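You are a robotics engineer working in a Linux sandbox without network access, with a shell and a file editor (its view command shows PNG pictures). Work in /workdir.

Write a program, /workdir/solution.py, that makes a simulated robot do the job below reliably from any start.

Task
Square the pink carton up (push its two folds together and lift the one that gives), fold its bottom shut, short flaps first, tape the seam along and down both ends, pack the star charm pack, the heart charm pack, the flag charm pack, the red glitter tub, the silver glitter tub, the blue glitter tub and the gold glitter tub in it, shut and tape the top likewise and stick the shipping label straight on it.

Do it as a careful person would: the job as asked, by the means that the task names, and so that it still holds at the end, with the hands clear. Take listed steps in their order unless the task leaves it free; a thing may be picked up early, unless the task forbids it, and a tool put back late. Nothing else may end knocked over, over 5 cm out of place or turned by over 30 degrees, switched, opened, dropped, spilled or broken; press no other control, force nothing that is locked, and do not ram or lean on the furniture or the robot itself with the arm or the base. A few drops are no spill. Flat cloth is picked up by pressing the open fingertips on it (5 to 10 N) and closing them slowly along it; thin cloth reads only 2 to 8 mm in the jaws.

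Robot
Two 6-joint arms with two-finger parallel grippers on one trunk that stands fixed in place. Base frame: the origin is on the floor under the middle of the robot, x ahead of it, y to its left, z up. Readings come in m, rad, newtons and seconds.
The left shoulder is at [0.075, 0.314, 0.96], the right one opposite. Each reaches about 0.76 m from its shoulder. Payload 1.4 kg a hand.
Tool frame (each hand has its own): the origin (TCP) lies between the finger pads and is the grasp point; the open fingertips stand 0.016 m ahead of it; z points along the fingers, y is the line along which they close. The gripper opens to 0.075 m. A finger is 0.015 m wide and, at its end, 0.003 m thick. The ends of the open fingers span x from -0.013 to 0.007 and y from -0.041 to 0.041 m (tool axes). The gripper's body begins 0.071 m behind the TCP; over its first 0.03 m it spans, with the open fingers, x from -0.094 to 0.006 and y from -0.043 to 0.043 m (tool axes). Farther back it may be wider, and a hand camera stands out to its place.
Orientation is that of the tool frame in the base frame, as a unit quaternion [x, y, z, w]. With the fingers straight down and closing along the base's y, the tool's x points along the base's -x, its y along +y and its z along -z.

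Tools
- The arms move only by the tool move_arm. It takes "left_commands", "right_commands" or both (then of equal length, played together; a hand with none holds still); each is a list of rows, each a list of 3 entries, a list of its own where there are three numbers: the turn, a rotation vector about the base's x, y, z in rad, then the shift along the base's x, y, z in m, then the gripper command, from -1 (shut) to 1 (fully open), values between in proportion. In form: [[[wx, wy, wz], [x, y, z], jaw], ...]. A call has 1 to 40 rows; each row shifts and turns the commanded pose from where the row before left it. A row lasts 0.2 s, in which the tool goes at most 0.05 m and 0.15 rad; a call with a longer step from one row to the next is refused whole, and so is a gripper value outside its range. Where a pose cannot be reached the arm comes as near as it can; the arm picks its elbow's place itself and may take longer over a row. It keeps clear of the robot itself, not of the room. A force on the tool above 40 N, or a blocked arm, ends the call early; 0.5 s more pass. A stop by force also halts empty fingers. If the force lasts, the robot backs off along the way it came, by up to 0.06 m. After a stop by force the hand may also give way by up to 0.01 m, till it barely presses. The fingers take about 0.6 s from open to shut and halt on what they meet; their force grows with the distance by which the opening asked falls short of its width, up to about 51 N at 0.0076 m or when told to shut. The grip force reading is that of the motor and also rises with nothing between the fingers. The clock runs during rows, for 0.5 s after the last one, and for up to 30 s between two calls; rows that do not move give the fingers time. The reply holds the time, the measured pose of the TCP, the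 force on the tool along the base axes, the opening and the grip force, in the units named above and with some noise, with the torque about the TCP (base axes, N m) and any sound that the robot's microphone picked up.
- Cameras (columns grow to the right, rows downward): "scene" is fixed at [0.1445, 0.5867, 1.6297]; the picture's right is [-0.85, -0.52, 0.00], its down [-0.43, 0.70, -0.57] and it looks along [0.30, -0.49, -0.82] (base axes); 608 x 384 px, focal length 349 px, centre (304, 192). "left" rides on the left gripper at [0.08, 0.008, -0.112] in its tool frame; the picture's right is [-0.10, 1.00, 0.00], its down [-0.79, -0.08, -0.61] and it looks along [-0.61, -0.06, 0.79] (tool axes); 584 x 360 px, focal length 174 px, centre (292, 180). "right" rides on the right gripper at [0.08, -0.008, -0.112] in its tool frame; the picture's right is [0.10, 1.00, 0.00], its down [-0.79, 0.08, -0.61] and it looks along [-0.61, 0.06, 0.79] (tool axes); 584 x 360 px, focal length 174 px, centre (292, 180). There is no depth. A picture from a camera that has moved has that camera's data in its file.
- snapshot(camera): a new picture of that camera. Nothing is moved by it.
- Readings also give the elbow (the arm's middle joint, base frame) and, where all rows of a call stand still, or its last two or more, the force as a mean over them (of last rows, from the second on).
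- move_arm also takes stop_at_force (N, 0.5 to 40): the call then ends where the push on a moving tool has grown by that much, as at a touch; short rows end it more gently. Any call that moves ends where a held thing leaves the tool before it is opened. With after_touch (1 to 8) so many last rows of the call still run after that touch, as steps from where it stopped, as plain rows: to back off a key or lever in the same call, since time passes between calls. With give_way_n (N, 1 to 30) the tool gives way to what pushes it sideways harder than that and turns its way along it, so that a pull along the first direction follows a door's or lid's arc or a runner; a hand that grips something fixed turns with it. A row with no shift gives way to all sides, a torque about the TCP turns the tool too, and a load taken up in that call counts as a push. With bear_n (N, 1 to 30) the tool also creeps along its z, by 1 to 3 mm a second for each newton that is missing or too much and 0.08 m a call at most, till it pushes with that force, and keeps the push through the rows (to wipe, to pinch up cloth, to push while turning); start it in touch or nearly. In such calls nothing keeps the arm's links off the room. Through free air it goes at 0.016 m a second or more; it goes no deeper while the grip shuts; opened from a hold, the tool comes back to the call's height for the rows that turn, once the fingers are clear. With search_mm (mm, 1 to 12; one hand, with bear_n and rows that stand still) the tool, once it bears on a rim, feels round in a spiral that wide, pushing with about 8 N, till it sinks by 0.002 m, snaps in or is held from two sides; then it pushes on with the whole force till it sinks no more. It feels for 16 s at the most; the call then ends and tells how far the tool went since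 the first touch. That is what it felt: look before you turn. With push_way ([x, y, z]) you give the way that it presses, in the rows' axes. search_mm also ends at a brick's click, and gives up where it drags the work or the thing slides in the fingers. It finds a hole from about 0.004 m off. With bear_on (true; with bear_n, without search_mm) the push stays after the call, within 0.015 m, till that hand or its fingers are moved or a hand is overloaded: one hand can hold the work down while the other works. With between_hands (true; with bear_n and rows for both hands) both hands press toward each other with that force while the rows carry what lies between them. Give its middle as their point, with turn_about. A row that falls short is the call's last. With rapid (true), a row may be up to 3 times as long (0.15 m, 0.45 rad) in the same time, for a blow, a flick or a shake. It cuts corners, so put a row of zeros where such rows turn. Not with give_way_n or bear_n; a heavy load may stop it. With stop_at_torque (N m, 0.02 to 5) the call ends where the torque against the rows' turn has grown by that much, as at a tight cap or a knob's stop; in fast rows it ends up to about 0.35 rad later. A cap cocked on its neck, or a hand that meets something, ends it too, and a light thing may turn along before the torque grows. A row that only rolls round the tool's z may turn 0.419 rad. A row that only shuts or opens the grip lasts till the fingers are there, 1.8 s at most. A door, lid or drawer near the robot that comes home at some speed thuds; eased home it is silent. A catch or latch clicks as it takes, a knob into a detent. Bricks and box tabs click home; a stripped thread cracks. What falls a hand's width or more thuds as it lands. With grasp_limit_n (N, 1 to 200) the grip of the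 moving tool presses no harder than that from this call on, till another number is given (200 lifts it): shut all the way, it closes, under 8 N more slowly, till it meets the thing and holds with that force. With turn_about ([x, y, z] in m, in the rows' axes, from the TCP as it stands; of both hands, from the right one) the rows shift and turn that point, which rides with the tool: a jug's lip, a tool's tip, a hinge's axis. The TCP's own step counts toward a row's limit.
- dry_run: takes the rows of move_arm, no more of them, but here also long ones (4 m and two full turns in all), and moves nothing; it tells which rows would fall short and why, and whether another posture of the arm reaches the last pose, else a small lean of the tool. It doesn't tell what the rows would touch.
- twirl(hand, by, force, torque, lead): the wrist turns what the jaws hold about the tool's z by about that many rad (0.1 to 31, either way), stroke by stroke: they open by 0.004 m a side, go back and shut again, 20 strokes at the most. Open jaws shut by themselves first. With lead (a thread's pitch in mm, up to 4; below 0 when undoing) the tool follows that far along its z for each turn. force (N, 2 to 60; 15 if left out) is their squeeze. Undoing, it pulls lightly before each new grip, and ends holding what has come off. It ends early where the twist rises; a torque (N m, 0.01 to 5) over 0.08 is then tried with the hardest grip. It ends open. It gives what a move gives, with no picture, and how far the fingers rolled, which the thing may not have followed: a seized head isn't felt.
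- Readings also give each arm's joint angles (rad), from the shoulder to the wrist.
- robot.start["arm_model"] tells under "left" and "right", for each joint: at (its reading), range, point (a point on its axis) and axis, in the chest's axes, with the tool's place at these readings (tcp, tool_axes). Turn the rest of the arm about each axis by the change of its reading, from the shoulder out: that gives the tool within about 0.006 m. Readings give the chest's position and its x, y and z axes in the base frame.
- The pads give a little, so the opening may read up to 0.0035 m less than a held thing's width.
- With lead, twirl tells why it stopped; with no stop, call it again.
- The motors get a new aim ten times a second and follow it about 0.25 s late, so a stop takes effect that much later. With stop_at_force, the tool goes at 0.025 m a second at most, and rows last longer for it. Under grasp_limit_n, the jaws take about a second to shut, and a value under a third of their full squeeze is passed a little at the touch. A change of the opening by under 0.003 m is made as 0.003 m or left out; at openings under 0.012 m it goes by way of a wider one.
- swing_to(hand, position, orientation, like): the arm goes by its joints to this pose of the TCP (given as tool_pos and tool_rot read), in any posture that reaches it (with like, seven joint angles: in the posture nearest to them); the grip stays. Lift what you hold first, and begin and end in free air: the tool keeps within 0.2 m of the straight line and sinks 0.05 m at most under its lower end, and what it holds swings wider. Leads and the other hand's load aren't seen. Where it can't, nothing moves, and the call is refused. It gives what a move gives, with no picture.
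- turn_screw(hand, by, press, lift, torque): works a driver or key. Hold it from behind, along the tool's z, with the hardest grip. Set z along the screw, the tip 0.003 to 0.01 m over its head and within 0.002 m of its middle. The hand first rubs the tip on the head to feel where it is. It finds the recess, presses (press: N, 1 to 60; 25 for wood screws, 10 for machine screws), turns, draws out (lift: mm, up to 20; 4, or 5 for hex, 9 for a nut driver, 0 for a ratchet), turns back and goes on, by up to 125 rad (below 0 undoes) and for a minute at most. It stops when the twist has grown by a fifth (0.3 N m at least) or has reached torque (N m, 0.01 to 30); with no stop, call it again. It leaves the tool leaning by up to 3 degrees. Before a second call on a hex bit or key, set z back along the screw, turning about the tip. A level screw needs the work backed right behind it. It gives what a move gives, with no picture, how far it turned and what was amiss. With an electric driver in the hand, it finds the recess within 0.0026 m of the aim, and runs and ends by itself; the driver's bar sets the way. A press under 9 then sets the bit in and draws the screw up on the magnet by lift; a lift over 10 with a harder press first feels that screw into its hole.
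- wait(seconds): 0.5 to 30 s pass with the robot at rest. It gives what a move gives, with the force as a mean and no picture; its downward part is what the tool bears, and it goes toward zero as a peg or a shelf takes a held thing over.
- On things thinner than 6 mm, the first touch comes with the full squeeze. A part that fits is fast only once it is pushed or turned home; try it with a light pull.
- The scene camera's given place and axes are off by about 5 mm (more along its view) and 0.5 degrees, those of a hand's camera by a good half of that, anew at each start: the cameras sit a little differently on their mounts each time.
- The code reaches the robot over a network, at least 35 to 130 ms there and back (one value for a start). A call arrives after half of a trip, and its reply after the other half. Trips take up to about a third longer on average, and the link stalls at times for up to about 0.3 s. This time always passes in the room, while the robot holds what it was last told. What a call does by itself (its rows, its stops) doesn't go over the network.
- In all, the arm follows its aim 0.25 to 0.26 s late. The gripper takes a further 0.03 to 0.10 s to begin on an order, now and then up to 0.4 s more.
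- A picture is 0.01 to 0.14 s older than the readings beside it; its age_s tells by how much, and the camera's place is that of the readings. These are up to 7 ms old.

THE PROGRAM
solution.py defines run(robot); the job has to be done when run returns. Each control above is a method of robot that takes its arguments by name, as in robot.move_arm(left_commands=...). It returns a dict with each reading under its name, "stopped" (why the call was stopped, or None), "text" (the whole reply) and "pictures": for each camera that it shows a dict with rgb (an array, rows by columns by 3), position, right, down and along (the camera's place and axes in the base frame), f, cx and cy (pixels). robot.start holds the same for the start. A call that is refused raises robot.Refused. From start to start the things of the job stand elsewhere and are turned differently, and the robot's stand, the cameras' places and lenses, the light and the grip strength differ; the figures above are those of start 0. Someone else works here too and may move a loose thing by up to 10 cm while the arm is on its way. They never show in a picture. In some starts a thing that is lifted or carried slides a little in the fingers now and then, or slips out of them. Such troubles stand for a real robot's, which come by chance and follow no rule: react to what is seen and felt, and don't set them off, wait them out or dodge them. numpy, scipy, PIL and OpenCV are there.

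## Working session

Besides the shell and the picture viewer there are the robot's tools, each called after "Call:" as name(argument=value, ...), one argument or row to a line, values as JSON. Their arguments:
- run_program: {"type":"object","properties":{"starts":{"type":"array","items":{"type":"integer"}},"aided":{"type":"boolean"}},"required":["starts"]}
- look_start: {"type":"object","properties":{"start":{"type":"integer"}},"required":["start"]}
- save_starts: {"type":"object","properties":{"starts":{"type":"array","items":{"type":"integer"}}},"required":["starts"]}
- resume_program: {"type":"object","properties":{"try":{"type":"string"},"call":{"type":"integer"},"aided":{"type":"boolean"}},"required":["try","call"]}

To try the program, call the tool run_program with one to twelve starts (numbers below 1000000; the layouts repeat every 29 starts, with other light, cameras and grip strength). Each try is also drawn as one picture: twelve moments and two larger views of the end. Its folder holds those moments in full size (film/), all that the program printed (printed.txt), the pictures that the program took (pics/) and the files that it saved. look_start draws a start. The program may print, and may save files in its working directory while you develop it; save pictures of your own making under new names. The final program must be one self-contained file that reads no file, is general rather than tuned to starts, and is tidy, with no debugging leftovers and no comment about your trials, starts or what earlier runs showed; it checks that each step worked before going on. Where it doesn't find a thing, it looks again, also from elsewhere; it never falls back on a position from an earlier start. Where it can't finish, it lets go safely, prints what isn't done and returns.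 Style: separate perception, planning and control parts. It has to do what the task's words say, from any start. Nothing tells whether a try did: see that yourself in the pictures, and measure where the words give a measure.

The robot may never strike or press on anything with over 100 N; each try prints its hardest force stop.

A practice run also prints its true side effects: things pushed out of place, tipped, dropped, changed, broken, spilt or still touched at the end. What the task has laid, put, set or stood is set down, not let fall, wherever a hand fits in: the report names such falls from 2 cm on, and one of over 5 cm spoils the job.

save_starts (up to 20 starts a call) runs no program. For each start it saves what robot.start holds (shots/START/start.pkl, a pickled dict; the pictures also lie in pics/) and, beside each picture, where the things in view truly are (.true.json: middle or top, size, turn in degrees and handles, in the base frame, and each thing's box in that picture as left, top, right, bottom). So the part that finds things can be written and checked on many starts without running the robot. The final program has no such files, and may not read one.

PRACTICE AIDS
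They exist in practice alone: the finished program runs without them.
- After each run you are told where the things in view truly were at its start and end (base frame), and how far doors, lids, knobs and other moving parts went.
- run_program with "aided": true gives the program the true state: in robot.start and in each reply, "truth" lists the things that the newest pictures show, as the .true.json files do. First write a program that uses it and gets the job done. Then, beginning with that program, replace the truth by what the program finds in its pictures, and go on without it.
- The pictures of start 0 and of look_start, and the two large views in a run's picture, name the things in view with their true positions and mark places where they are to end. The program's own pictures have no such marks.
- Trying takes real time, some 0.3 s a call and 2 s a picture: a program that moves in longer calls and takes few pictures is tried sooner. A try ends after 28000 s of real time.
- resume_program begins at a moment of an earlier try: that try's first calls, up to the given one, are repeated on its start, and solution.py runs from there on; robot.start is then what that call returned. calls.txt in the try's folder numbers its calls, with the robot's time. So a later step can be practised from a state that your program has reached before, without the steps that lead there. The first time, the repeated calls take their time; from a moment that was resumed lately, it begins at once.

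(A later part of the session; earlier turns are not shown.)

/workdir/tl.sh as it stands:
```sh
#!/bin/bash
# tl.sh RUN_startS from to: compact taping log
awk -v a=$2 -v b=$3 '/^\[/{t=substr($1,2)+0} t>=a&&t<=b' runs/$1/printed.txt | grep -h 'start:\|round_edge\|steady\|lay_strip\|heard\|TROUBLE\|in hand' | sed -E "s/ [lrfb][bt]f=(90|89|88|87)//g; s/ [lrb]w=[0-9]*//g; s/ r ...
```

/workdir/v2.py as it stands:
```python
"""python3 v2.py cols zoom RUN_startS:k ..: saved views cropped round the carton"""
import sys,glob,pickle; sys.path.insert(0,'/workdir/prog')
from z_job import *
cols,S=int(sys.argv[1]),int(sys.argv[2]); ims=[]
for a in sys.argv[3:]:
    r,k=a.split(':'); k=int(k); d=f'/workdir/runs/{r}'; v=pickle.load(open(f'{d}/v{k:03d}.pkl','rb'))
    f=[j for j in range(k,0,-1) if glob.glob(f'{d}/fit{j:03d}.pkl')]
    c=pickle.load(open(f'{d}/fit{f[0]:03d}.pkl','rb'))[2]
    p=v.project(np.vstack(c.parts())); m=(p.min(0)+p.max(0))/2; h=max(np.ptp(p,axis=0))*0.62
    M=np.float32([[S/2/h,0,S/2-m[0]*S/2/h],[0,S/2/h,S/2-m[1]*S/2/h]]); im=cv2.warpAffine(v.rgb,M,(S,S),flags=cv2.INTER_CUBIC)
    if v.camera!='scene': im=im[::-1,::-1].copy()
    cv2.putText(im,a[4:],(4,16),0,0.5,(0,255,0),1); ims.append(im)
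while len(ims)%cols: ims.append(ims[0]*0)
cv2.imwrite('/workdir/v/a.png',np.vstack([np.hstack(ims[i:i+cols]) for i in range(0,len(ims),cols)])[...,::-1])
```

```bash
cd /workdir && for s in 0 7 14 19 20 22; do echo "== $s"; grep -n "snap" -B1 -A1 runs/059_start$s/printed.txt | grep -E "snap|^\S+\[" | sed -E "s/ [lrfb][bt]f=[-0-9]*//g; s/ [lrb]w=[0-9]*//g; s/ r\([-0-9,]*\)//; s/ w2[0-9]//; s/ G\([-0-9,]*\)//; s/ dG\([-0-9,]*\)//; s/\| C.*//; s/^[0-9]*[-:]//" | cut -c1-100 | awk '{printf "%s%s",$0,(NR%3==0?"\n":" || ")}' | sed 's/  */ /g'; done
```

```text
== 0
[434] lay_strip:117 e(1,1,5) F(-5,4,-2) R(-128,4,-53) Rt(-126,2,-51) || ! {'heard': 'snap'} || [435] lay_strip:117 e(2,3,5) F(-5,5,-6) R(-129,9,-53) Rt(-127,5,-51) 
[1051] start:71 e(3,3,3) F(8,-4,-5) R(123,6,-53) Rt(123,3,-55) || ! {'heard': 'snap, rip'} || [1053] start:73 e(4,3,3) F(5,-3,-8) R(123,10,-25) Rt(121,7,-27) 
[1080] lay_strip:117 e(0,1,4) F(-6,3,-2) R(-131,4,-53) Rt(-128,4,-51) || ! {'heard': 'snap'} || [1081] lay_strip:117 e(0,3,6) F(-4,6,-5) R(-132,8,-50) Rt(-130,7,-49) 
[1146] start:71 e(1,3,2) F(7,-4,-7) R(123,6,-54) Rt(122,0,-56) || ! {'heard': 'snap, rip'} || [1148] start:73 e(3,4,4) F(6,-4,-6) R(123,10,-24) Rt(122,5,-24) 
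[1175] lay_strip:117 e(1,2,3) F(-6,3,-2) R(-130,4,-54) Rt(-127,2,-51) || ! {'heard': 'snap'} || [1177] lay_strip:117 e(1,5,5) F(-7,7,-4) R(-131,9,-51) Rt(-127,8,-50) 
[1260] start:70 e(1,1,-2) F(5,-1,-4) R(129,2,-58) Rt(132,-1,-57) || ! {'heard': 'rip, snap, rip'} || [1262] start:71 e(2,2,3) F(7,-4,-6) R(124,6,-53) Rt(122,2,-54) 
[1291] lay_strip:117 e(-1,1,4) F(-5,3,-1) R(-131,2,-53) Rt(-127,2,-50) || ! {'heard': 'snap'} || [1292] lay_strip:117 e(0,2,6) F(-5,5,-5) R(-131,8,-50) Rt(-127,7,-49) 
== 7
[405] back_off:45 l(393,-103,1018) e(4,-3,2) F(-3,4,-3) w0 e(0,0,1) F(-3,1,-8) R(22,-22,62) Rt(21,-2 || ! {'heard': 'snap'} || [415] put:239 e(-3,2,0) F(-2,7,-3) R(376,-423,-141) Rt(380,-417,-136) 
[500] lay_strip:117 e(2,-3,3) F(-8,3,-1) R(-121,-3,-52) Rt(-118,-3,-48) || ! {'heard': 'snap'} || [502] lay_strip:117 e(3,-2,3) F(-8,3,-6) R(-111,0,-52) Rt(-111,1,-50) 
[1201] lay_strip:117 e(1,1,3) F(-6,3,-1) R(-134,3,-54) Rt(-132,5,-51) || ! {'heard': 'snap'} || [1203] lay_strip:117 e(1,2,4) F(-6,4,-3) R(-135,7,-54) Rt(-132,11,-50) 
== 14
[450] lay_strip:117 e(1,0,3) F(-6,4,0) R(-128,3,-54) Rt(-126,-2,-53) || ! {'heard': 'snap'} || [451] lay_strip:117 e(2,3,5) F(-4,6,-8) R(-127,9,-52) Rt(-126,4,-53) 
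== 19
[471] lay_strip:117 e(0,1,6) F(-6,4,0) R(-131,4,-51) Rt(-128,3,-49) || ! {'heard': 'snap'} || [473] lay_strip:117 e(2,2,5) F(-4,5,-8) R(-130,9,-51) Rt(-128,7,-52) 
== 20
[416] lay_strip:117 e(1,1,4) F(-6,4,-1) R(-132,3,-53) Rt(-130,-1,-51) || ! {'heard': 'snap'} || [417] lay_strip:117 e(2,2,5) F(-3,5,-7) R(-133,8,-52) Rt(-130,5,-52) 
[1127] start:71 e(3,2,3) F(11,-4,-4) R(126,7,-53) Rt(123,6,-54) || ! {'heard': 'snap, rip'} || [1128] start:71 e(1,3,4) F(1,-2,-6) R(126,7,-52) Rt(123,6,-53) 
[1136] lay_strip:110 e(-1,1,0) F(6,0,1) R(37,1,10) Rt(39,-2,10) || ! {'heard': 'snap, rip'} || [1138] steady:83 l(527,-93,886) e(7,1,0) F(-7,4,-1) w0 R(37,1,10) Rt(39,-2,10) 
[1155] lay_strip:117 e(-1,2,4) F(-6,4,-1) R(-129,2,-51) Rt(-126,2,-49) || ! {'heard': 'snap'} || [1156] lay_strip:117 e(0,3,5) F(-5,4,-7) R(-129,7,-51) Rt(-128,9,-50) 
[1222] start:71 e(1,3,3) F(0,-4,-6) R(125,6,-53) Rt(123,2,-54) || ! {'heard': 'snap, rip'} || [1223] start:73 e(3,5,4) F(5,-4,-7) R(125,13,-24) Rt(122,11,-25) 
[1248] lay_strip:117 e(0,1,2) F(-6,3,0) R(-130,2,-54) Rt(-127,0,-53) || ! {'heard': 'snap'} || [1250] lay_strip:117 e(0,2,4) F(-7,3,-6) R(-130,6,-52) Rt(-128,6,-52) 
== 22
[440] lay_strip:117 e(1,1,7) F(-7,4,-1) R(-131,4,-52) Rt(-130,6,-49) || ! {'heard': 'snap'} || [442] lay_strip:117 e(3,2,6) F(-5,6,-5) R(-131,7,-53) Rt(-130,11,-51) 
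[1037] start:71 e(2,1,3) F(10,-3,-4) R(117,7,-54) Rt(114,4,-53) || ! {'heard': 'snap, rip'} || [1038] start:73 e(4,3,3) F(5,-2,-6) R(117,12,-25) Rt(116,6,-26) 
[1050] back_off:45 l(443,-116,937) e(2,-2,-2) F(0,-1,-2) w0 e(1,0,-2) F(0,0,-8) R(24,-22,60) Rt(26,- || ! {'heard': 'snap'} || [1058] put:239 e(-4,0,2) F(-1,1,-3) R(300,-117,-63) Rt(301,-114,-58) 
```

```bash
cd /workdir && awk '/^== 22 /{f=1} f' runs/059_start20/printed.txt | grep -E "carton \[|TROUBLE" | cut -c1-110 | head -24; awk '/^== 22 /{f=1} f' runs/059_start0/printed.txt | grep -E "carton \[|TROUBLE" | cut -c1-60 | awk '!s[$2$3]++' | head -20; ./tl.sh 059_start20 1120 1145 | cut -c1-150
```

```text
   carton [170, 171] (507,-165) y-39 l-2 f(54,42,88,88) a0.70 n152 err(-2,-2,0) -0.8 | C(555,-101,793) y-38 t9
   carton [170, 171] (507,-165) y-39 l-2 f(54,42,88,88) a0.70 n152 err(-2,-2,0) -0.8 | C(555,-101,793) y-38 t9
## TROUBLE call 1063 t=1160 tape the top: the tape tore on the way ['tape:130', 'lay_strip:125', 'expect:18']
   carton [173, 174, 175] (509,-162) y-38 l-1 f(90,90,90,90) a0.83 n219 err(0,0,1) 0.7 | C(555,-101,792) y-39 
   carton [173, 174, 175] (509,-162) y-38 l-1 f(90,90,90,90) a0.83 n219 err(0,0,1) 0.7 | C(555,-101,792) y-39 
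   carton [173, 174, 175] (508,-162) y-38 l-1 f(71,63,88,88) a0.79 n209 err(0,1,1) 0.8 | C(555,-101,792) y-39 
   carton [173, 174, 175] (508,-162) y-38 l-1 f(71,63,88,88) a0.79 n209 err(0,1,1) 0.8 | C(555,-101,792) y-39 
   carton [176, 177, 178] (507,-163) y-39 l-2 f(92,90,90,90) a0.84 n305 err(-1,-1,1) 0.1 | C(555,-101,792) y-3
   carton [181, 182] (507,-165) y-39 l-2 f(92,90,90,90) a0.86 n198 err(-1,-2,1) 0.3 | C(555,-101,792) y-39 t90
## TROUBLE call 1168 t=1253 tape the top: the tape tore on the way ['tape:130', 'lay_strip:125', 'expect:18']
## TROUBLE call 1178 t=1268 tape the top: the arm was stopped: right hand out of reach, approached as far as t
TROUBLE tape the top : the arm was stopped: right hand out of reach, approached as far as the arm can @ ['pers
   carton [159, 160] (446,-161) y-43 l-1 f(58,42,88,88) a0.8
## TROUBLE call 972 t=1085 tape the top: the tape tore on th
   carton [162, 163, 164] (447,-157) y-44 l-2 f(90,90,90,90)
   carton [165, 166, 167] (446,-157) y-44 l-2 f(91,90,90,90)
   carton [170, 171] (446,-160) y-43 l-2 f(91,89,90,90) a0.7
   carton [175, 176, 177] (447,-157) y-44 l-2 f(90,90,90,90)
   carton [178, 179, 180] (446,-157) y-44 l-2 f(91,89,90,90)
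   carton [185, 186] (445,-161) y-44 l-2 f(91,89,90,90) a0.7
   carton [190, 191, 192] (446,-157) y-44 l-2 f(90,90,90,90)
   carton [197, 198] (446,-156) y-44 l-2 f(90,89,90,90) a0.7
   carton [199, 200, 201] (443,-157) y-42 l-2 f(90,89,90,90)

[1124] start:67 e(-4,-1,-9) F(7,-2,-3) R(132,-9,-65) Rt(138,-7,-64) | C(555,-101,792) y-39
[1125] start:68 l(446,-115,858) e(1,0,-4) F(-2,2,10) w38 R(139,-5,-61) Rt(143,-5,-61) | C(555,-101,792) y-39
[1126] start:70 e(2,0,0) F(6,-2,-4) R(132,3,-56) Rt(134,4,-55) | C(555,-101,792) y-39 rip
[1127] start:71 e(3,2,3) F(11,-4,-4) R(126,7,-53) Rt(123,6,-54) | C(555,-101,792) y-39 snap,
[1128] start:71 e(1,3,4) F(1,-2,-6) R(126,7,-52) Rt(123,6,-53) | C(555,-101,792) y-39 rip
[1129] start:73 e(3,4,4) F(5,-3,-7) R(125,12,-24) Rt(123,11,-25) | C(555,-101,792) y-39 rip
[1131] start:73 e(3,5,7) F(3,-4,-5) R(124,13,1) Rt(120,12,1) | C(555,-101,792) y-39
[1132] lay_strip:109 e(1,6,4) F(5,-2,-2) R(113,12,10) Rt(110,10,10) | C(555,-101,792) y-39
[1133] lay_strip:109 e(-2,5,0) F(5,1,2) R(91,5,10) Rt(91,4,10) | C(555,-101,792) y-39
[1134] lay_strip:110 e(1,1,0) F(5,-1,1) R(70,2,10) Rt(72,-1,10) | C(555,-101,792) y-39
[1136] lay_strip:110 e(-1,1,0) F(6,0,1) R(37,1,10) Rt(39,-2,10) | C(555,-101,792) y-39 snap,
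[1138] steady:83 l(527,-93,886) e(7,1,0) F(-7,4,-1) w0 R(37,1,10) Rt(39,-2,10) | C(555,-101,792) y-39
[1139] steady:85 l(513,-92,854) e(-7,2,-8) F(-3,3,18) w0 R(36,1,9) Rt(39,-2,10) | C(555,-101,792) y-39 rip,
[1142] lay_strip:112 e(-1,3,1) F(3,2,1) R(-6,3,10) Rt(-4,1,10) | C(555,-101,792) y-39 rip
[1144] lay_strip:112 e(0,3,1) F(3,1,2) R(-44,4,10) Rt(-42,2,11) | C(555,-101,792) y-39 rip
```

```bash
cd /workdir && python3 v2.py 3 400 059_start20:173 059_start20:174 059_start20:175 059_start0:162 059_start0:163 059_start0:164
```

```text
(no output)
```

View /workdir/v/a.png

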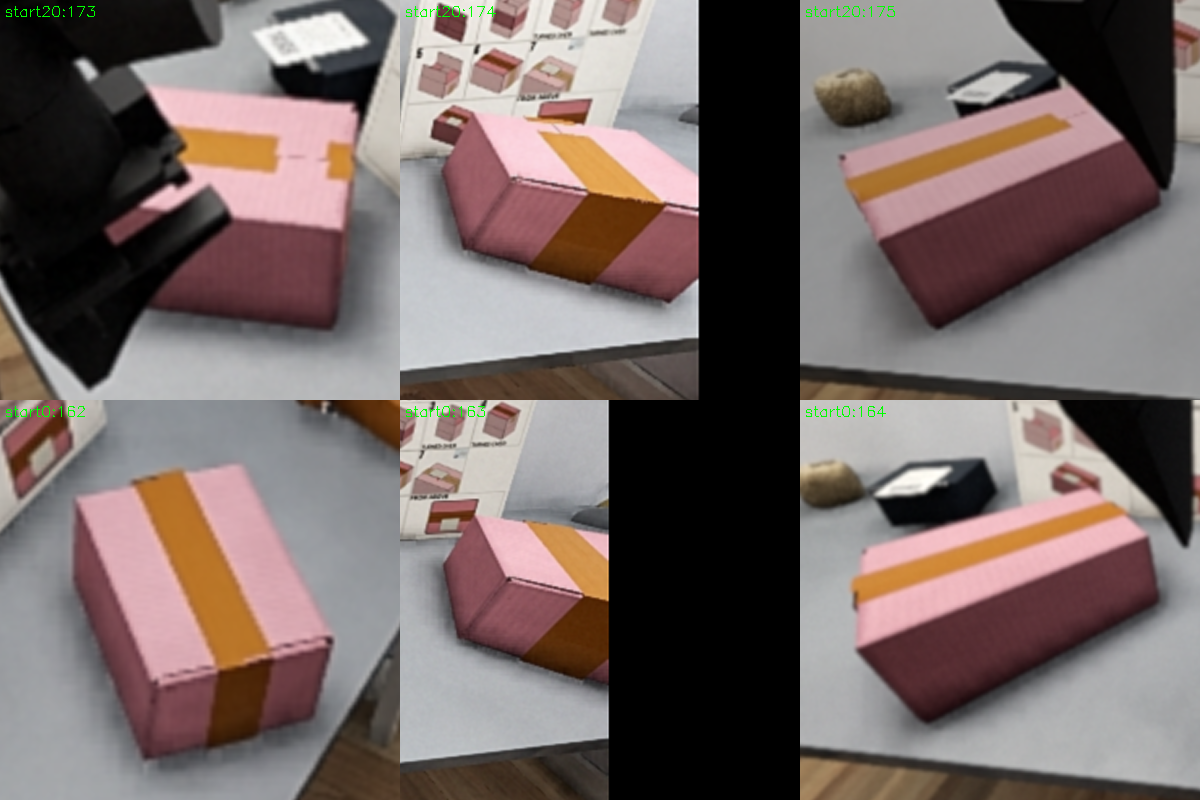

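```bash
cd /workdir && sed -n 1,50p prog/i_carry.py; echo ...; sed -n '/^class Gunner/,$p' prog/i_carry.py
```

```text
from h_eyes import *

# ---------------------------------------------------------------------------------------------------------------------
# Control: taking things up and setting them down
# ---------------------------------------------------------------------------------------------------------------------


class Worker:
    """What all the skills share: the arms, the cameras and what is known of the table."""

    def __init__(self, rig, eyes):
        self.rig, self.eyes = rig, eyes

    @property
    def scene(self):
        return self.eyes.scene

    def go(self, goals, jaw=None):
        self.rig.travel(goals, self.scene.solids(), jaw)
        self.rig.correct(*goals)

    def descend(self, hand, T):
        self.rig.track({hand: blend(T, hover(T), 0.35)}, speed=0.15)
        self.rig.track({hand: shifted(T, 0.005 * Z)}, speed=0.06)
        self.rig.move({hand: T}, speed=0.04)

    def grip(self, hand, jaw, low, high, what):
        self.rig.move({hand: jaw}, hold=3)
        expect(low < self.rig.opening(hand) < high, f"the {hand} hand missed {what}")

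    def let_go(self, hand, jaw, away):
        self.rig.hands[hand].carry()
        self.rig.relax(hand)
        self.rig.move({hand: jaw}, hold=2)
        self.rig.move({hand: away}, speed=0.15)

    def back_off(self, keep):
        """Draws both hands back from their work; fingers that grip something open first, but for those that are to keep it."""
        rig = self.rig
        rig.slacken()
        for hand in HANDS:
            if hand not in keep and jaw_for(rig.opening(hand) - 0.001) > rig.hands[hand].jaw:
                rig.move({hand: jaw_for(rig.opening(hand) + 0.02)}, hold=2)
        top = TABLE + 0.1 if self.scene is None else self.scene.carton.solid().corners()[:, 2].max() + 0.04
        rig.move({hand: retreat(hand, rig.aim(hand), top) for hand in HANDS}, speed=0.08)


class Porter(Worker):
    """Carries the goods about. `burden` is the hand, the thing as it stood and the grasp, while one is held."""

...
class Gunner(Worker):
    """Handles the tape gun with the right hand.

    `held` is the tool's pose in the gun's frame; `berth` is where the gun was last taken up, `home` where it first was.
    """

    held = berth = home = None

    def way_to(self, *poses):
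        return max((15, 28, 0, 42, 51), key=lambda pitch: min(gun_merit(G, pitch, self.scene) for G in poses))

    def take(self, way):
        scene, grip = self.scene, gun_grip(way)
        for _ in range(4):
            before = scene.gun
            self.go({"right": hover(before @ grip)}, jaw_for(0.06))
            self.eyes.gun(before)
            if gap(scene.gun, before)[0] < 0.015:
                break
        else:
            raise Trouble("the tape gun is not where it was seen")
        seen = scene.gun
        if gap(self.rig.aim("right"), hover(seen @ grip))[0] > 0.03:
            self.go({"right": hover(seen @ grip)}, jaw_for(0.06))
        self.descend("right", seen @ grip)
        self.grip("right", SHUT, Gun.WIDTH - 0.006, Gun.WIDTH + 0.005, "the tape gun")
        self.hold(shifted(grip, (inv(seen) @ self.rig.pose("right") - grip)[:3, 3] * [1, 0, 1]))
        scene.gun, self.berth = None, seen
        self.home = seen if self.home is None else self.home
        self.rig.move({"right": shifted(seen @ grip, 0.04 * Z)}, speed=0.1)

    def hold(self, held, share=1.0):
        self.held = held
        self.rig.hands["right"].carry(Gun.spheres(inv(held)), share * Gun.WEIGHT, *apply(inv(held), [Gun.BALANCE, Gun.ROLLER]))

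    def take_for_taping(self, keep_out):
        """Takes the gun up the other way round, after turning it on the table if it doesn't lie handily for that."""
        scene = self.scene
        if gun_merit(scene.gun, "taping", scene) < 0.3:
            berth = gun_berth(scene, self.way_to(scene.gun), True, keep_out)
            expect(berth is not None, "there is no room to turn the tape gun")
            self.carry_to(berth)
        self.take("taping")

    def holds(self):
        return self.rig.opening("right") > Gun.WIDTH - 0.006

    def take_stock(self):
        """The hands that still hold the gun."""
        if self.held is not None and not self.holds():
            self.rig.hands["right"].carry()
            self.held = None
        return [] if self.held is None else ["right"]

    def gauge(self):
        """Sees with the hand's own camera just how the gun sits in the fingers."""
        expect(self.holds(), "the tape gun has slipped out")
        view = self.eyes.view("right")
        T = view.pose @ inv(self.rig.hands["right"].bias.mount)
        G = gun_in_hand(view, T @ inv(self.held))
        expect(G is not None, "the tape gun has turned in the fingers")
        self.hold(inv(G) @ T)

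    def put(self, G):
        T = G @ self.held
        self.go({"right": shifted(T, 0.04 * Z)})
        self.rig.track({"right": shifted(T, 0.012 * Z)}, speed=0.08)
        self.hold(self.held, 0.4)
        self.rig.move({"right": T}, speed=0.03, hold=1)
        self.hold(self.held, 0.0)
        self.rig.relax("right")
        self.rig.move({"right": T})
        self.held, self.scene.gun = None, G
        self.let_go("right", jaw_for(0.06), hover(T))
        self.eyes.gun(G)

    def carry_to(self, G):
        self.take(self.way_to(self.scene.gun, G))
        self.put(G)

    def put_back(self):
        for _ in range(3):
            distance, angle = gap(self.scene.gun, self.home)
            if distance < 0.02 and angle < np.radians(12):
                return
            self.carry_to(self.home)
        raise Trouble("the tape gun is not back in its place")

    def make_room(self, keep_out):
        """Lays the gun out of the way; if it can be done, so that it is ready for taping."""
        scene = self.scene
        if clearance(Gun.spheres(scene.gun), keep_out) < 0:
            way = self.way_to(scene.gun)
            berth = gun_berth(scene, way, True, keep_out)
            berth = gun_berth(scene, way, False, keep_out) if berth is None else berth
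            expect(berth is not None, "there is no room for the tape gun")
            self.carry_to(berth)
```

```bash
cd /workdir && ./tl.sh 059_start7 392 404 | cut -c1-170; ./tl.sh 059_start22 1040 1049 | cut -c1-170; echo; grep -h "hold_shut" runs/059_start7/printed.txt | sed -n 1,5p | cut -c1-130;  grep -h "hold_shut" runs/059_start22/printed.txt | tail -5 | cut -c1-130; grep -h "   gun \[" runs/059_start22/printed.txt runs/059_start20/printed.txt | cut -c1-90
```

```text
[392] start:73 e(2,3,0) F(5,-2,-7) R(112,9,-28) Rt(109,9,-26) | C(503,-81,868) y146 rip
[394] start:73 e(2,3,1) F(6,-3,-7) R(111,9,-5) Rt(108,9,-4) | C(502,-80,868) y146 rip
[395] lay_strip:109 e(2,3,-3) F(2,-1,-5) R(103,6,3) Rt(100,5,4) | C(501,-79,866) y146
[396] lay_strip:109 e(1,-1,-4) F(5,0,0) R(89,-1,8) Rt(90,-2,10) | C(501,-79,866) y146 rip
[398] lay_strip:110 e(2,-1,-1) F(4,0,3) R(63,1,7) Rt(66,1,10) | C(501,-79,866) y146 rip
[399] lay_strip:110 e(1,0,0) F(4,0,3) R(30,1,7) Rt(33,1,10) | C(501,-79,866) y146
## TROUBLE call 353 t=400 tape the bottom: the arm was stopped: left hand out of reach, approached as far as the arm can ['tape:13
[400] steady:83 l(400,-111,950) e(0,0,0) F(-4,3,-2) w39 R(30,1,7) Rt(34,1,11) | C(501,-79,866) y146
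## TROUBLE call 355 t=402 tape the bottom: the arm was stopped: stopped in row 2 (left hand): the arm was blocked (arm near the ot
[402] steady:83 l(400,-110,950) e(0,0,0) F(1,-3,2) w0 R(26,-1,5) Rt(34,1,11) | C(501,-79,866) y146
## TROUBLE call 357 t=402 tape the bottom: the arm was stopped: left hand out of reach, approached as far as the arm can ['tape:13
[402] steady:83 l(399,-110,950) e(0,0,0) F(1,-1,-1) w0 R(26,-1,5) Rt(34,1,11) | C(501,-79,866) y146
## TROUBLE call 359 t=403 tape the bottom: the arm was stopped: left hand out of reach, approached as far as the arm can ['tape:13
[403] steady:83 l(399,-110,950) e(0,0,0) F(0,-1,0) w0 R(26,-1,5) Rt(34,1,11) | C(501,-79,866) y146

[1040] lay_strip:109 e(-2,7,5) F(7,-1,3) R(97,12,10) Rt(92,6,11) | C(557,-105,792) y-37
[1042] lay_strip:109 e(-3,3,-2) F(5,0,2) R(81,3,9) Rt(83,-1,10) | C(557,-105,792) y-37 rip
[1043] lay_strip:110 e(3,-1,-1) F(6,-1,2) R(66,3,8) Rt(70,-1,10) | C(557,-105,792) y-37 rip
[1044] lay_strip:110 e(2,-2,1) F(6,0,0) R(33,2,9) Rt(36,-2,9) | C(557,-105,792) y-37
## TROUBLE call 927 t=1046 tape the top: the arm was stopped: left hand out of reach, approached as far as the arm can ['tape:130'
[1046] steady:83 l(451,-124,872) e(0,0,0) F(1,-1,-1) w39 R(32,2,9) Rt(37,-2,11) | C(557,-105,792) y-37
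## TROUBLE call 929 t=1046 tape the top: the arm was stopped: stopped in row 1 (left hand): the arm was blocked (arm near the othe
[1046] steady:83 l(451,-124,873) e(0,0,0) F(3,-4,2) w0 R(29,-2,6) Rt(37,-2,11) | C(557,-105,792) y-37
## TROUBLE call 931 t=1047 tape the top: the arm was stopped: left hand out of reach, approached as far as the arm can ['tape:130'
[1047] steady:83 l(451,-124,874) e(0,0,0) F(4,-4,0) w0 R(29,-2,6) Rt(36,-2,9) | C(557,-105,792) y-37
## TROUBLE call 933 t=1048 tape the top: the arm was stopped: left hand out of reach, approached as far as the arm can ['tape:130'
[1048] steady:83 l(451,-124,874) e(0,0,0) F(2,-3,-1) w0 R(29,-2,6) Rt(36,-2,9) | C(557,-105,792) y-37

[381] hold_shut:181 l(401,-110,983) e(0,1,-4) F(4,-5,1) w75 G(-1,-1,-4) R(155,-3,-7) dG(0,1,2) Rt(159,0,-3) | C(499,-87,866) y147 
[382] hold_shut:184 l(401,-111,969) e(0,0,-1) F(5,-5,5) w62 G(-1,-1,-4) R(155,-3,-7) dG(0,1,2) Rt(159,0,-3) | C(502,-85,866) y146 
[383] hold_shut:184 l(401,-113,959) e(0,-2,1) F(2,-3,5) w49 G(0,-1,-4) R(155,-3,-7) dG(0,1,2) Rt(159,0,-3) | C(503,-84,866) y145 t
[384] hold_shut:184 l(401,-113,945) e(0,-2,-2) F(1,-4,8) w42 G(0,-1,-4) R(155,-3,-7) dG(0,1,2) Rt(159,0,-3) | C(504,-83,866) y145 
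[385] hold_shut:184 l(401,-112,937) e(0,-1,1) F(-2,4,7) w39 G(0,-1,-4) R(155,-3,-7) dG(0,1,2) Rt(159,0,-3) | C(504,-83,866) y145 t
[1027] hold_shut:181 l(452,-121,912) e(-3,5,-4) F(-1,0,1) w75 G(1,0,-2) R(166,-6,-10) dG(0,-1,0) Rt(166,-8,-8) | C(557,-105,793) y
[1028] hold_shut:184 l(455,-126,892) e(0,0,-3) F(-1,1,4) w63 G(1,0,-3) R(166,-6,-10) dG(0,-1,1) Rt(167,-8,-7) | C(558,-105,793) y-
[1029] hold_shut:184 l(455,-128,879) e(0,-2,-5) F(2,-4,6) w49 G(1,0,-3) R(166,-6,-10) dG(0,-1,1) Rt(167,-8,-7) | C(557,-105,793) y
[1030] hold_shut:184 l(454,-127,875) e(0,-2,2) F(0,0,9) w42 G(1,0,-3) R(166,-6,-10) dG(-1,-1,0) Rt(166,-9,-7) | C(557,-105,793) y-
[1031] hold_shut:184 l(455,-126,859) e(0,0,-2) F(-2,0,9) w38 G(1,0,-3) R(166,-6,-10) dG(-1,-1,0) Rt(166,-9,-7) | C(557,-105,792) y
     left=56     right=42   gun [72] (608,-551,769) y0 d(5,2,0) err(3,2,0) 0.0
   gun [73] (553,-510,769) y40 d(-1,3,0) err(0,3,0) 0.3
   gun [74] (550,-516,769) y40 d(-6,-3,0) err(-3,-3,0) 0.1
   gun [78] (551,-511,769) y45 d(4,3,0) err(-3,-1,0) -0.1
   gun [153] (553,-512,769) y45 d(1,-2,0) err(-1,-2,0) -0.3
   gun [157] (549,-508,769) y52 d(0,5,0) err(-2,-1,0) 0.4
   gun [21] (539,-642,769) y17 d(6,3,0) err(2,1,0) 0.6
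   gun [22] (416,-733,769) y9 d(1,0,0) err(1,2,0) -0.9
     left=54     right=38   gun [72] (411,-736,769) y9 d(-6,-2,0) err(-4,-1,0) -0.5
   gun [76] (415,-736,769) y15 d(4,-1,0) err(-5,-2,0) -0.9
   gun [166] (423,-731,769) y16 d(9,3,0) err(3,3,0) 0.2
   gun [167] (415,-707,769) y13 d(3,2,0) err(5,3,0) -1.2
   gun [168] (405,-714,769) y12 d(-12,-5,0) err(-5,-4,0) -1.6
   gun [172] (409,-712,769) y19 d(5,1,0) err(-6,-2,0) -1.2
   gun [179] (412,-712,769) y19 d(3,-1,0) err(-3,-2,0) -1.1
```

```bash
cd /workdir; wc -l prog/*.py; cat prog/j_folds.py
```

```text
   222 prog/a_geometry.py
   211 prog/b_things.py
   274 prog/c_sight.py
   219 prog/d_finders.py
    47 prog/e_routes.py
   569 prog/f_poses.py
   207 prog/g_rig.py
   152 prog/h_eyes.py
   269 prog/i_carry.py
   185 prog/j_folds.py
    76 prog/k_turn.py
   134 prog/l_tape.py
    79 prog/m_pack.py
    72 prog/n_label.py
   105 prog/z_job.py
  2821 total
from i_carry import *

# ---------------------------------------------------------------------------------------------------------------------
# Control: squaring the carton up, standing it and folding its flaps
# ---------------------------------------------------------------------------------------------------------------------


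class Folder(Worker):
    """Works on the open carton. Short flaps are folded while it stands ACROSS the table, long ones at a SLANT."""

    def slide(self, goal):
        """Draws the flat carton over the table under the fingertips of both hands."""
        rig, carton = self.rig, self.scene.carton
        self.go({hand: sliding(carton, hand, 0.06) for hand in HANDS}, SHUT)
        rig.track({hand: sliding(carton, hand, 0.012) for hand in HANDS}, speed=0.1)
        rig.move({hand: (sliding(carton, hand), -5 * Z) for hand in HANDS}, speed=0.04)
        self.scene.becoming = (goal,)
        for share in (0.3, 0.65, 1.0):
            rig.track({hand: (sliding(partway(carton, goal, share), hand), -5 * Z) for hand in HANDS}, speed=0.06)
        rig.relax()
        rig.move({hand: sliding(goal, hand, 0.05) for hand in HANDS}, speed=0.1)
        self.eyes.carton(goal, lean=0)

    def square(self):
        if abs(self.scene.carton.lean) < 20:
            return
        if self.scene.carton.lean > 80 and apart(goal := squaring_place(self.scene), self.scene.carton):
            self.slide(goal)
        rig, carton = self.rig, self.scene.carton
        self.scene.becoming = tuple(replace(carton, lean=lean) for lean in (6.0, 35.0, 62.0))
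        folds = Folds(carton)
        left, right = folds.left(), folds.right()
        angles = [angle for angle in (7, 12, 20, 30, 45, 60, 75, 90, 100) if angle > 90 - carton.lean]
        flat = carton.lean > 80
        ready = shifted(right, HOVER) if flat else folds.lifting(90 - carton.lean, 0.05)[0]
        rig.move({"left": SHUT, "right": jaw_for(Folds.CRADLE)})
        self.go({"left": shifted(left, HOVER), "right": ready})
        expect(self.eyes.carton_stayed(*HANDS), "the carton has moved")
        rig.track({"left": shifted(left, 0.02 * Z), "right": shifted(right, 0.02 * Z) if flat else ready}, speed=0.12)
        rig.move({"left": (shifted(left, -0.002 * Z), -7 * Z), "right": shifted(right, -0.004 * Z) if flat else ready}, speed=0.04, hold=1)
        left, inward = rig.pose("left"), -folds.across
        if flat:
            right = shifted(right, (rig.lag("right")[2] - 0.002) * Z + 0.024 * folds.across)
            rig.move({"left": (left, -8 * Z), "right": [shifted(right, 0.003 * Z - 0.022 * folds.across), right]}, speed=0.05)
            rig.move({"left": (left, 8 * (inward - Z)), "right": (right, -8 * inward)}, speed=0.05, hold=1)
            left = rig.pose("left")
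            folds.feel(rig.pose("right"))
            expect(abs(folds.hinge[0] + LONG / 2) < 0.022, "the fingers missed the carton's folds")
            rig.move({"left": (left, 20 * inward - 10 * Z), "right": folds.lifting(2)}, speed=0.05)
        for first in range(0, len(angles), 2):
            lifts = [folds.lifting(angle) for angle in angles[first:first + 2]]
            rig.move({"left": [(left, -(push @ inward) * inward - 8 * Z) for _, push in lifts], "right": lifts}, speed=0.1)
        rig.move({"right": folds.lifting(108)})
        rig.relax("left")
        rig.move({"left": [shifted(left, 0.012 * (Z - inward)), shifted(left, 0.08 * (Z - inward))]})
        rig.move({"right": [folds.lifting(angle) for angle in (120, 129, 135)]}, speed=0.1)
        rig.move({"right": [folds.lifting(120), folds.lifting(100)[0], shifted(folds.lifting(85)[0], 0.035 * (Z + inward))]}, speed=0.15)
        expect(abs(self.eyes.carton(replace(carton, lean=6.0), lean=15).lean) < 20, "the carton did not stay square")

    def stand(self):
        """Stands the lying carton up by a flap of the end that faces the robot."""
        rig, lying = self.rig, self.scene.carton
        if lying.standing:
            return
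        before, around, bent = upper_flap_grip(lying)
        self.go({"left": REST["left"], "right": before}, OPEN)
        expect(self.eyes.carton_stayed("right"), "the carton has moved")
        rig.track({"right": around}, speed=0.1)
        rig.move({"right": [(blend(around, bent, 0.5), 0.0), (bent, SHUT)]}, speed=0.04)
        self.grip("right", SHUT, 0.0005, 0.008, "the carton's flap")
        rig.relax("right")
        goal = Carton(self.scene.bench(), PACKING if lying.floored else ACROSS, lying.lean, floored=lying.floored).folded(right=-20)
        self.scene.becoming = goal, replace(goal, place=lying.place), replace(lying, place=goal.place)
        raised, over, down = shifted(bent, 0.1 * Z), standing_grip(goal, 17, 0.03, 0.055), standing_grip(goal, 15, 0, 0.005)
        rig.move({"right": raised}, speed=0.12)
        rig.track({"right": [frame((raised[:3, 3] + over[:3, 3]) / 2 + [-0.03, 0, 0.04], pointing(0, 30, -10)), over]})
        rig.move({"right": down}, speed=0.04, hold=1)
        self.let_go("right", 0.0, backed(down, 0.04))
        self.eyes.carton(goal, lean=12, loose=SIDES)

    def ramp_down(self, side):
        """Starts a short flap off, bearing on it so steeply that the open carton neither slides nor folds flat."""
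        rig, carton = self.rig, self.scene.carton
        start = max(0.0, carton.angle(side))
        ready = shifted(ramping(carton, side, start), 0.012 * Z + 0.004 * hinge_axes(carton, side)[0])
        self.go({"right": shifted(ready, 0.015 * Z)}, SHUT)
        rig.track({"right": ready})
        for angle in (12, 24, 35, 44, 52):
            rig.move({"right": (ramping(carton, side, max(angle, start)), -4 * Z)})
            rig.correct("right", gain=0.5)
        rig.relax("right")
        rig.move({"right": [ramping(carton, side, 35, 0.002), shifted(ramping(carton, side, 20, 0.006), 0.03 * Z)]}, speed=0.12)
        self.eyes.carton(carton.folded(**{side: 28.0}), loose=SIDES)

    def fold_short_flaps(self):
        """Bends both short flaps far inward at once, so that they stay nearly shut."""
        rig, carton = self.rig, self.scene.carton
        if not carton.floored and min(carton.angle("near"), carton.angle("far")) < 18:
            for side in ("far", "near"):
                self.go({"left": REST["left"]})
                self.ramp_down(side)
            carton = self.scene.carton
        starts = dict(zip(HANDS, (carton.angle("near"), carton.angle("far"))))
        self.scene.becoming = (carton.folded(near=65, far=65),)
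        self.go({hand: overbending(carton, hand, starts[hand], 0.035) for hand in HANDS}, SHUT)
        rig.track({hand: overbending(carton, hand, starts[hand], 0.012) for hand in HANDS})
        for angle in (-15, 0, 15, 30, 45, 60, 75, 90, 105, 120, 132, 140)[:-1 if carton.floored else None]:
            if angle > min(starts.values()):
                rig.track({hand: overbending(carton, hand, max(angle, starts[hand] + 5)) for hand in HANDS})
        rig.relax()
        rig.move({hand: [overbending(carton, hand, *at) for at in ((115, 0.002), (80, 0.006), (50, 0.02), (20, 0.03))] for hand in HANDS},
                 speed=0.12)
        carton = self.eyes.carton(carton.folded(near=73, far=73), loose=SIDES)
        expect(min(carton.angle("near"), carton.angle("far")) > 55, "a short flap sprang back")

    def spread(self):
        """Wedges the open right fingers between the short flaps, bears these down, and steers the carton to its slant."""
        rig, carton = self.rig, self.scene.carton
        self.go({"right": between_flaps(carton, 0.085, 0.0, 25)}, 0.2)
        rig.track({"right": [between_flaps(carton, 0.035), between_flaps(carton, 0.012)]}, speed=0.1)
        rig.move({"right": [between_flaps(carton, 0.007), jaw_for(0.07)]}, hold=1)
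        rig.move({"right": [(between_flaps(carton, -0.015), -8 * Z), (between_flaps(carton, -0.036), jaw_for(0.066), -6 * Z)]}, speed=0.04, hold=1)
        goal = replace(carton, place=self.scene.bench() - [0, 0.012], yaw=SLANT - 5)
        self.scene.becoming = (goal.folded(near=73, far=73),)
        rig.relax("right")
        rig.track({"right": [between_flaps(partway(carton, goal, s), -0.03) for s in np.linspace(0, 1, 5)]}, speed=0.07, turn=0.4)
        rig.move({"right": (between_flaps(goal, -0.036), -3 * Z)}, speed=0.05, hold=1)
        carton = self.eyes.carton(goal.folded(near=105, far=105), ["left"])
        self.scene.becoming = carton.folded(near=73, far=73), carton.folded(left=30, near=86, far=86)

    def start_long_flap(self):
        """Bends the left flap in over the short ones while these are held down; it then holds them by itself."""
        rig = self.rig
        if self.scene.carton.loose() == HANDS and self.scene.carton.angle("left") > 22:
            return
        self.spread()
        carton = self.scene.carton
        start = carton.angle("left")
        self.go({"left": flap_grip(carton, start, 0.06)}, 0.2)
        rig.track({"left": flap_grip(carton, start)}, speed=0.1)
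        rig.move({"left": flap_grip(carton, start)})
        self.grip("left", SHUT, 0.0005, 0.008, "the long flap")
        for angle in (15, 30, 45):
            rig.track({"left": flap_grip(carton, max(angle, start))})
        rig.relax("right")
        rig.move({"right": [0.0, 0.0, 0.0, between_flaps(carton, 0.03, -0.035, 20), between_flaps(carton, 0.09, -0.045, 25)]})
        self.go({"right": vantage("right", carton, self.scene.solids())})
        for angle in (58, 70):
            rig.track({"left": flap_grip(carton, angle)})
        rig.relax("left")
        rig.move({"left": flap_grip(carton, 36)})
        self.let_go("left", -0.3, flap_grip(carton, 36, 0.06))
        carton = self.eyes.carton(carton.folded(left=30, near=86, far=86), loose=HANDS)
        expect(carton.angle("left") > 22, "the long flap did not go in over the short ones")

    def fold_long_flaps(self):
        """Presses both long flaps shut at once, from opposite sides; they then stay half shut."""
        rig, carton = self.rig, self.scene.carton
        starts = {side: carton.angle(side) - 3 for side in HANDS}
        self.scene.becoming = (carton.folded(left=42, right=42),)
        self.go({side: shifted(pressing(carton, side, starts[side], 0.035), 0.02 * Z) for side in HANDS}, SHUT)
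        rig.track({side: pressing(carton, side, starts[side], 0.012) for side in HANDS})
        for angles in ((38, -3), (48, 6), (60, 9), (74, 9), (86, 9), (93, 9)):
            rig.track({side: (pressing(carton, side, max(angle, starts[side])), flap_push(carton, side, angle, starts[side]))
                       for side, angle in zip(HANDS, angles)})
        for angle in (24, 40, 56, 70, 82, 93):
            push = flap_push(carton, "right", angle, starts["right"])
            rig.move({"left": (pressing(carton, "left", 93), -10 * Z - 0.6 * push * [1, 1, 0]),
                      "right": (pressing(carton, "right", max(angle, starts["right"])), push)})
            rig.correct("right")
        rig.relax()
        rig.move({side: [pressing(carton, side, *at) for at in ((70, 0.003), (48, 0.012), (35, 0.035))] for side in HANDS}, speed=0.1)
        carton = self.eyes.carton(carton.folded(left=42, right=42, near=88, far=88), loose=HANDS)
        expect(min(carton.angle("left"), carton.angle("right")) > 34, "a long flap sprang back")

    def hold_shut(self):
        """Shuts both long flaps with the left fingers, which stay on them."""
        rig, carton = self.rig, self.scene.carton
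        start = min(carton.angle("left"), carton.angle("right"), 80)
        self.go({"left": astride(carton, start, 0.04)[0]}, OPEN)
        rig.track({"left": astride(carton, start, 0.008)[0]}, speed=0.1)
        for angle in (55, 68, 80, 91):
            pose, opening = astride(carton, angle)
            rig.track({"left": (pose, jaw_for(opening), -11 * ramp(angle, start, 90) * Z)}, speed=0.05)
        self.scene.carton, self.scene.becoming = carton.folded(left=90, right=90, near=90, far=90), (carton,)
```

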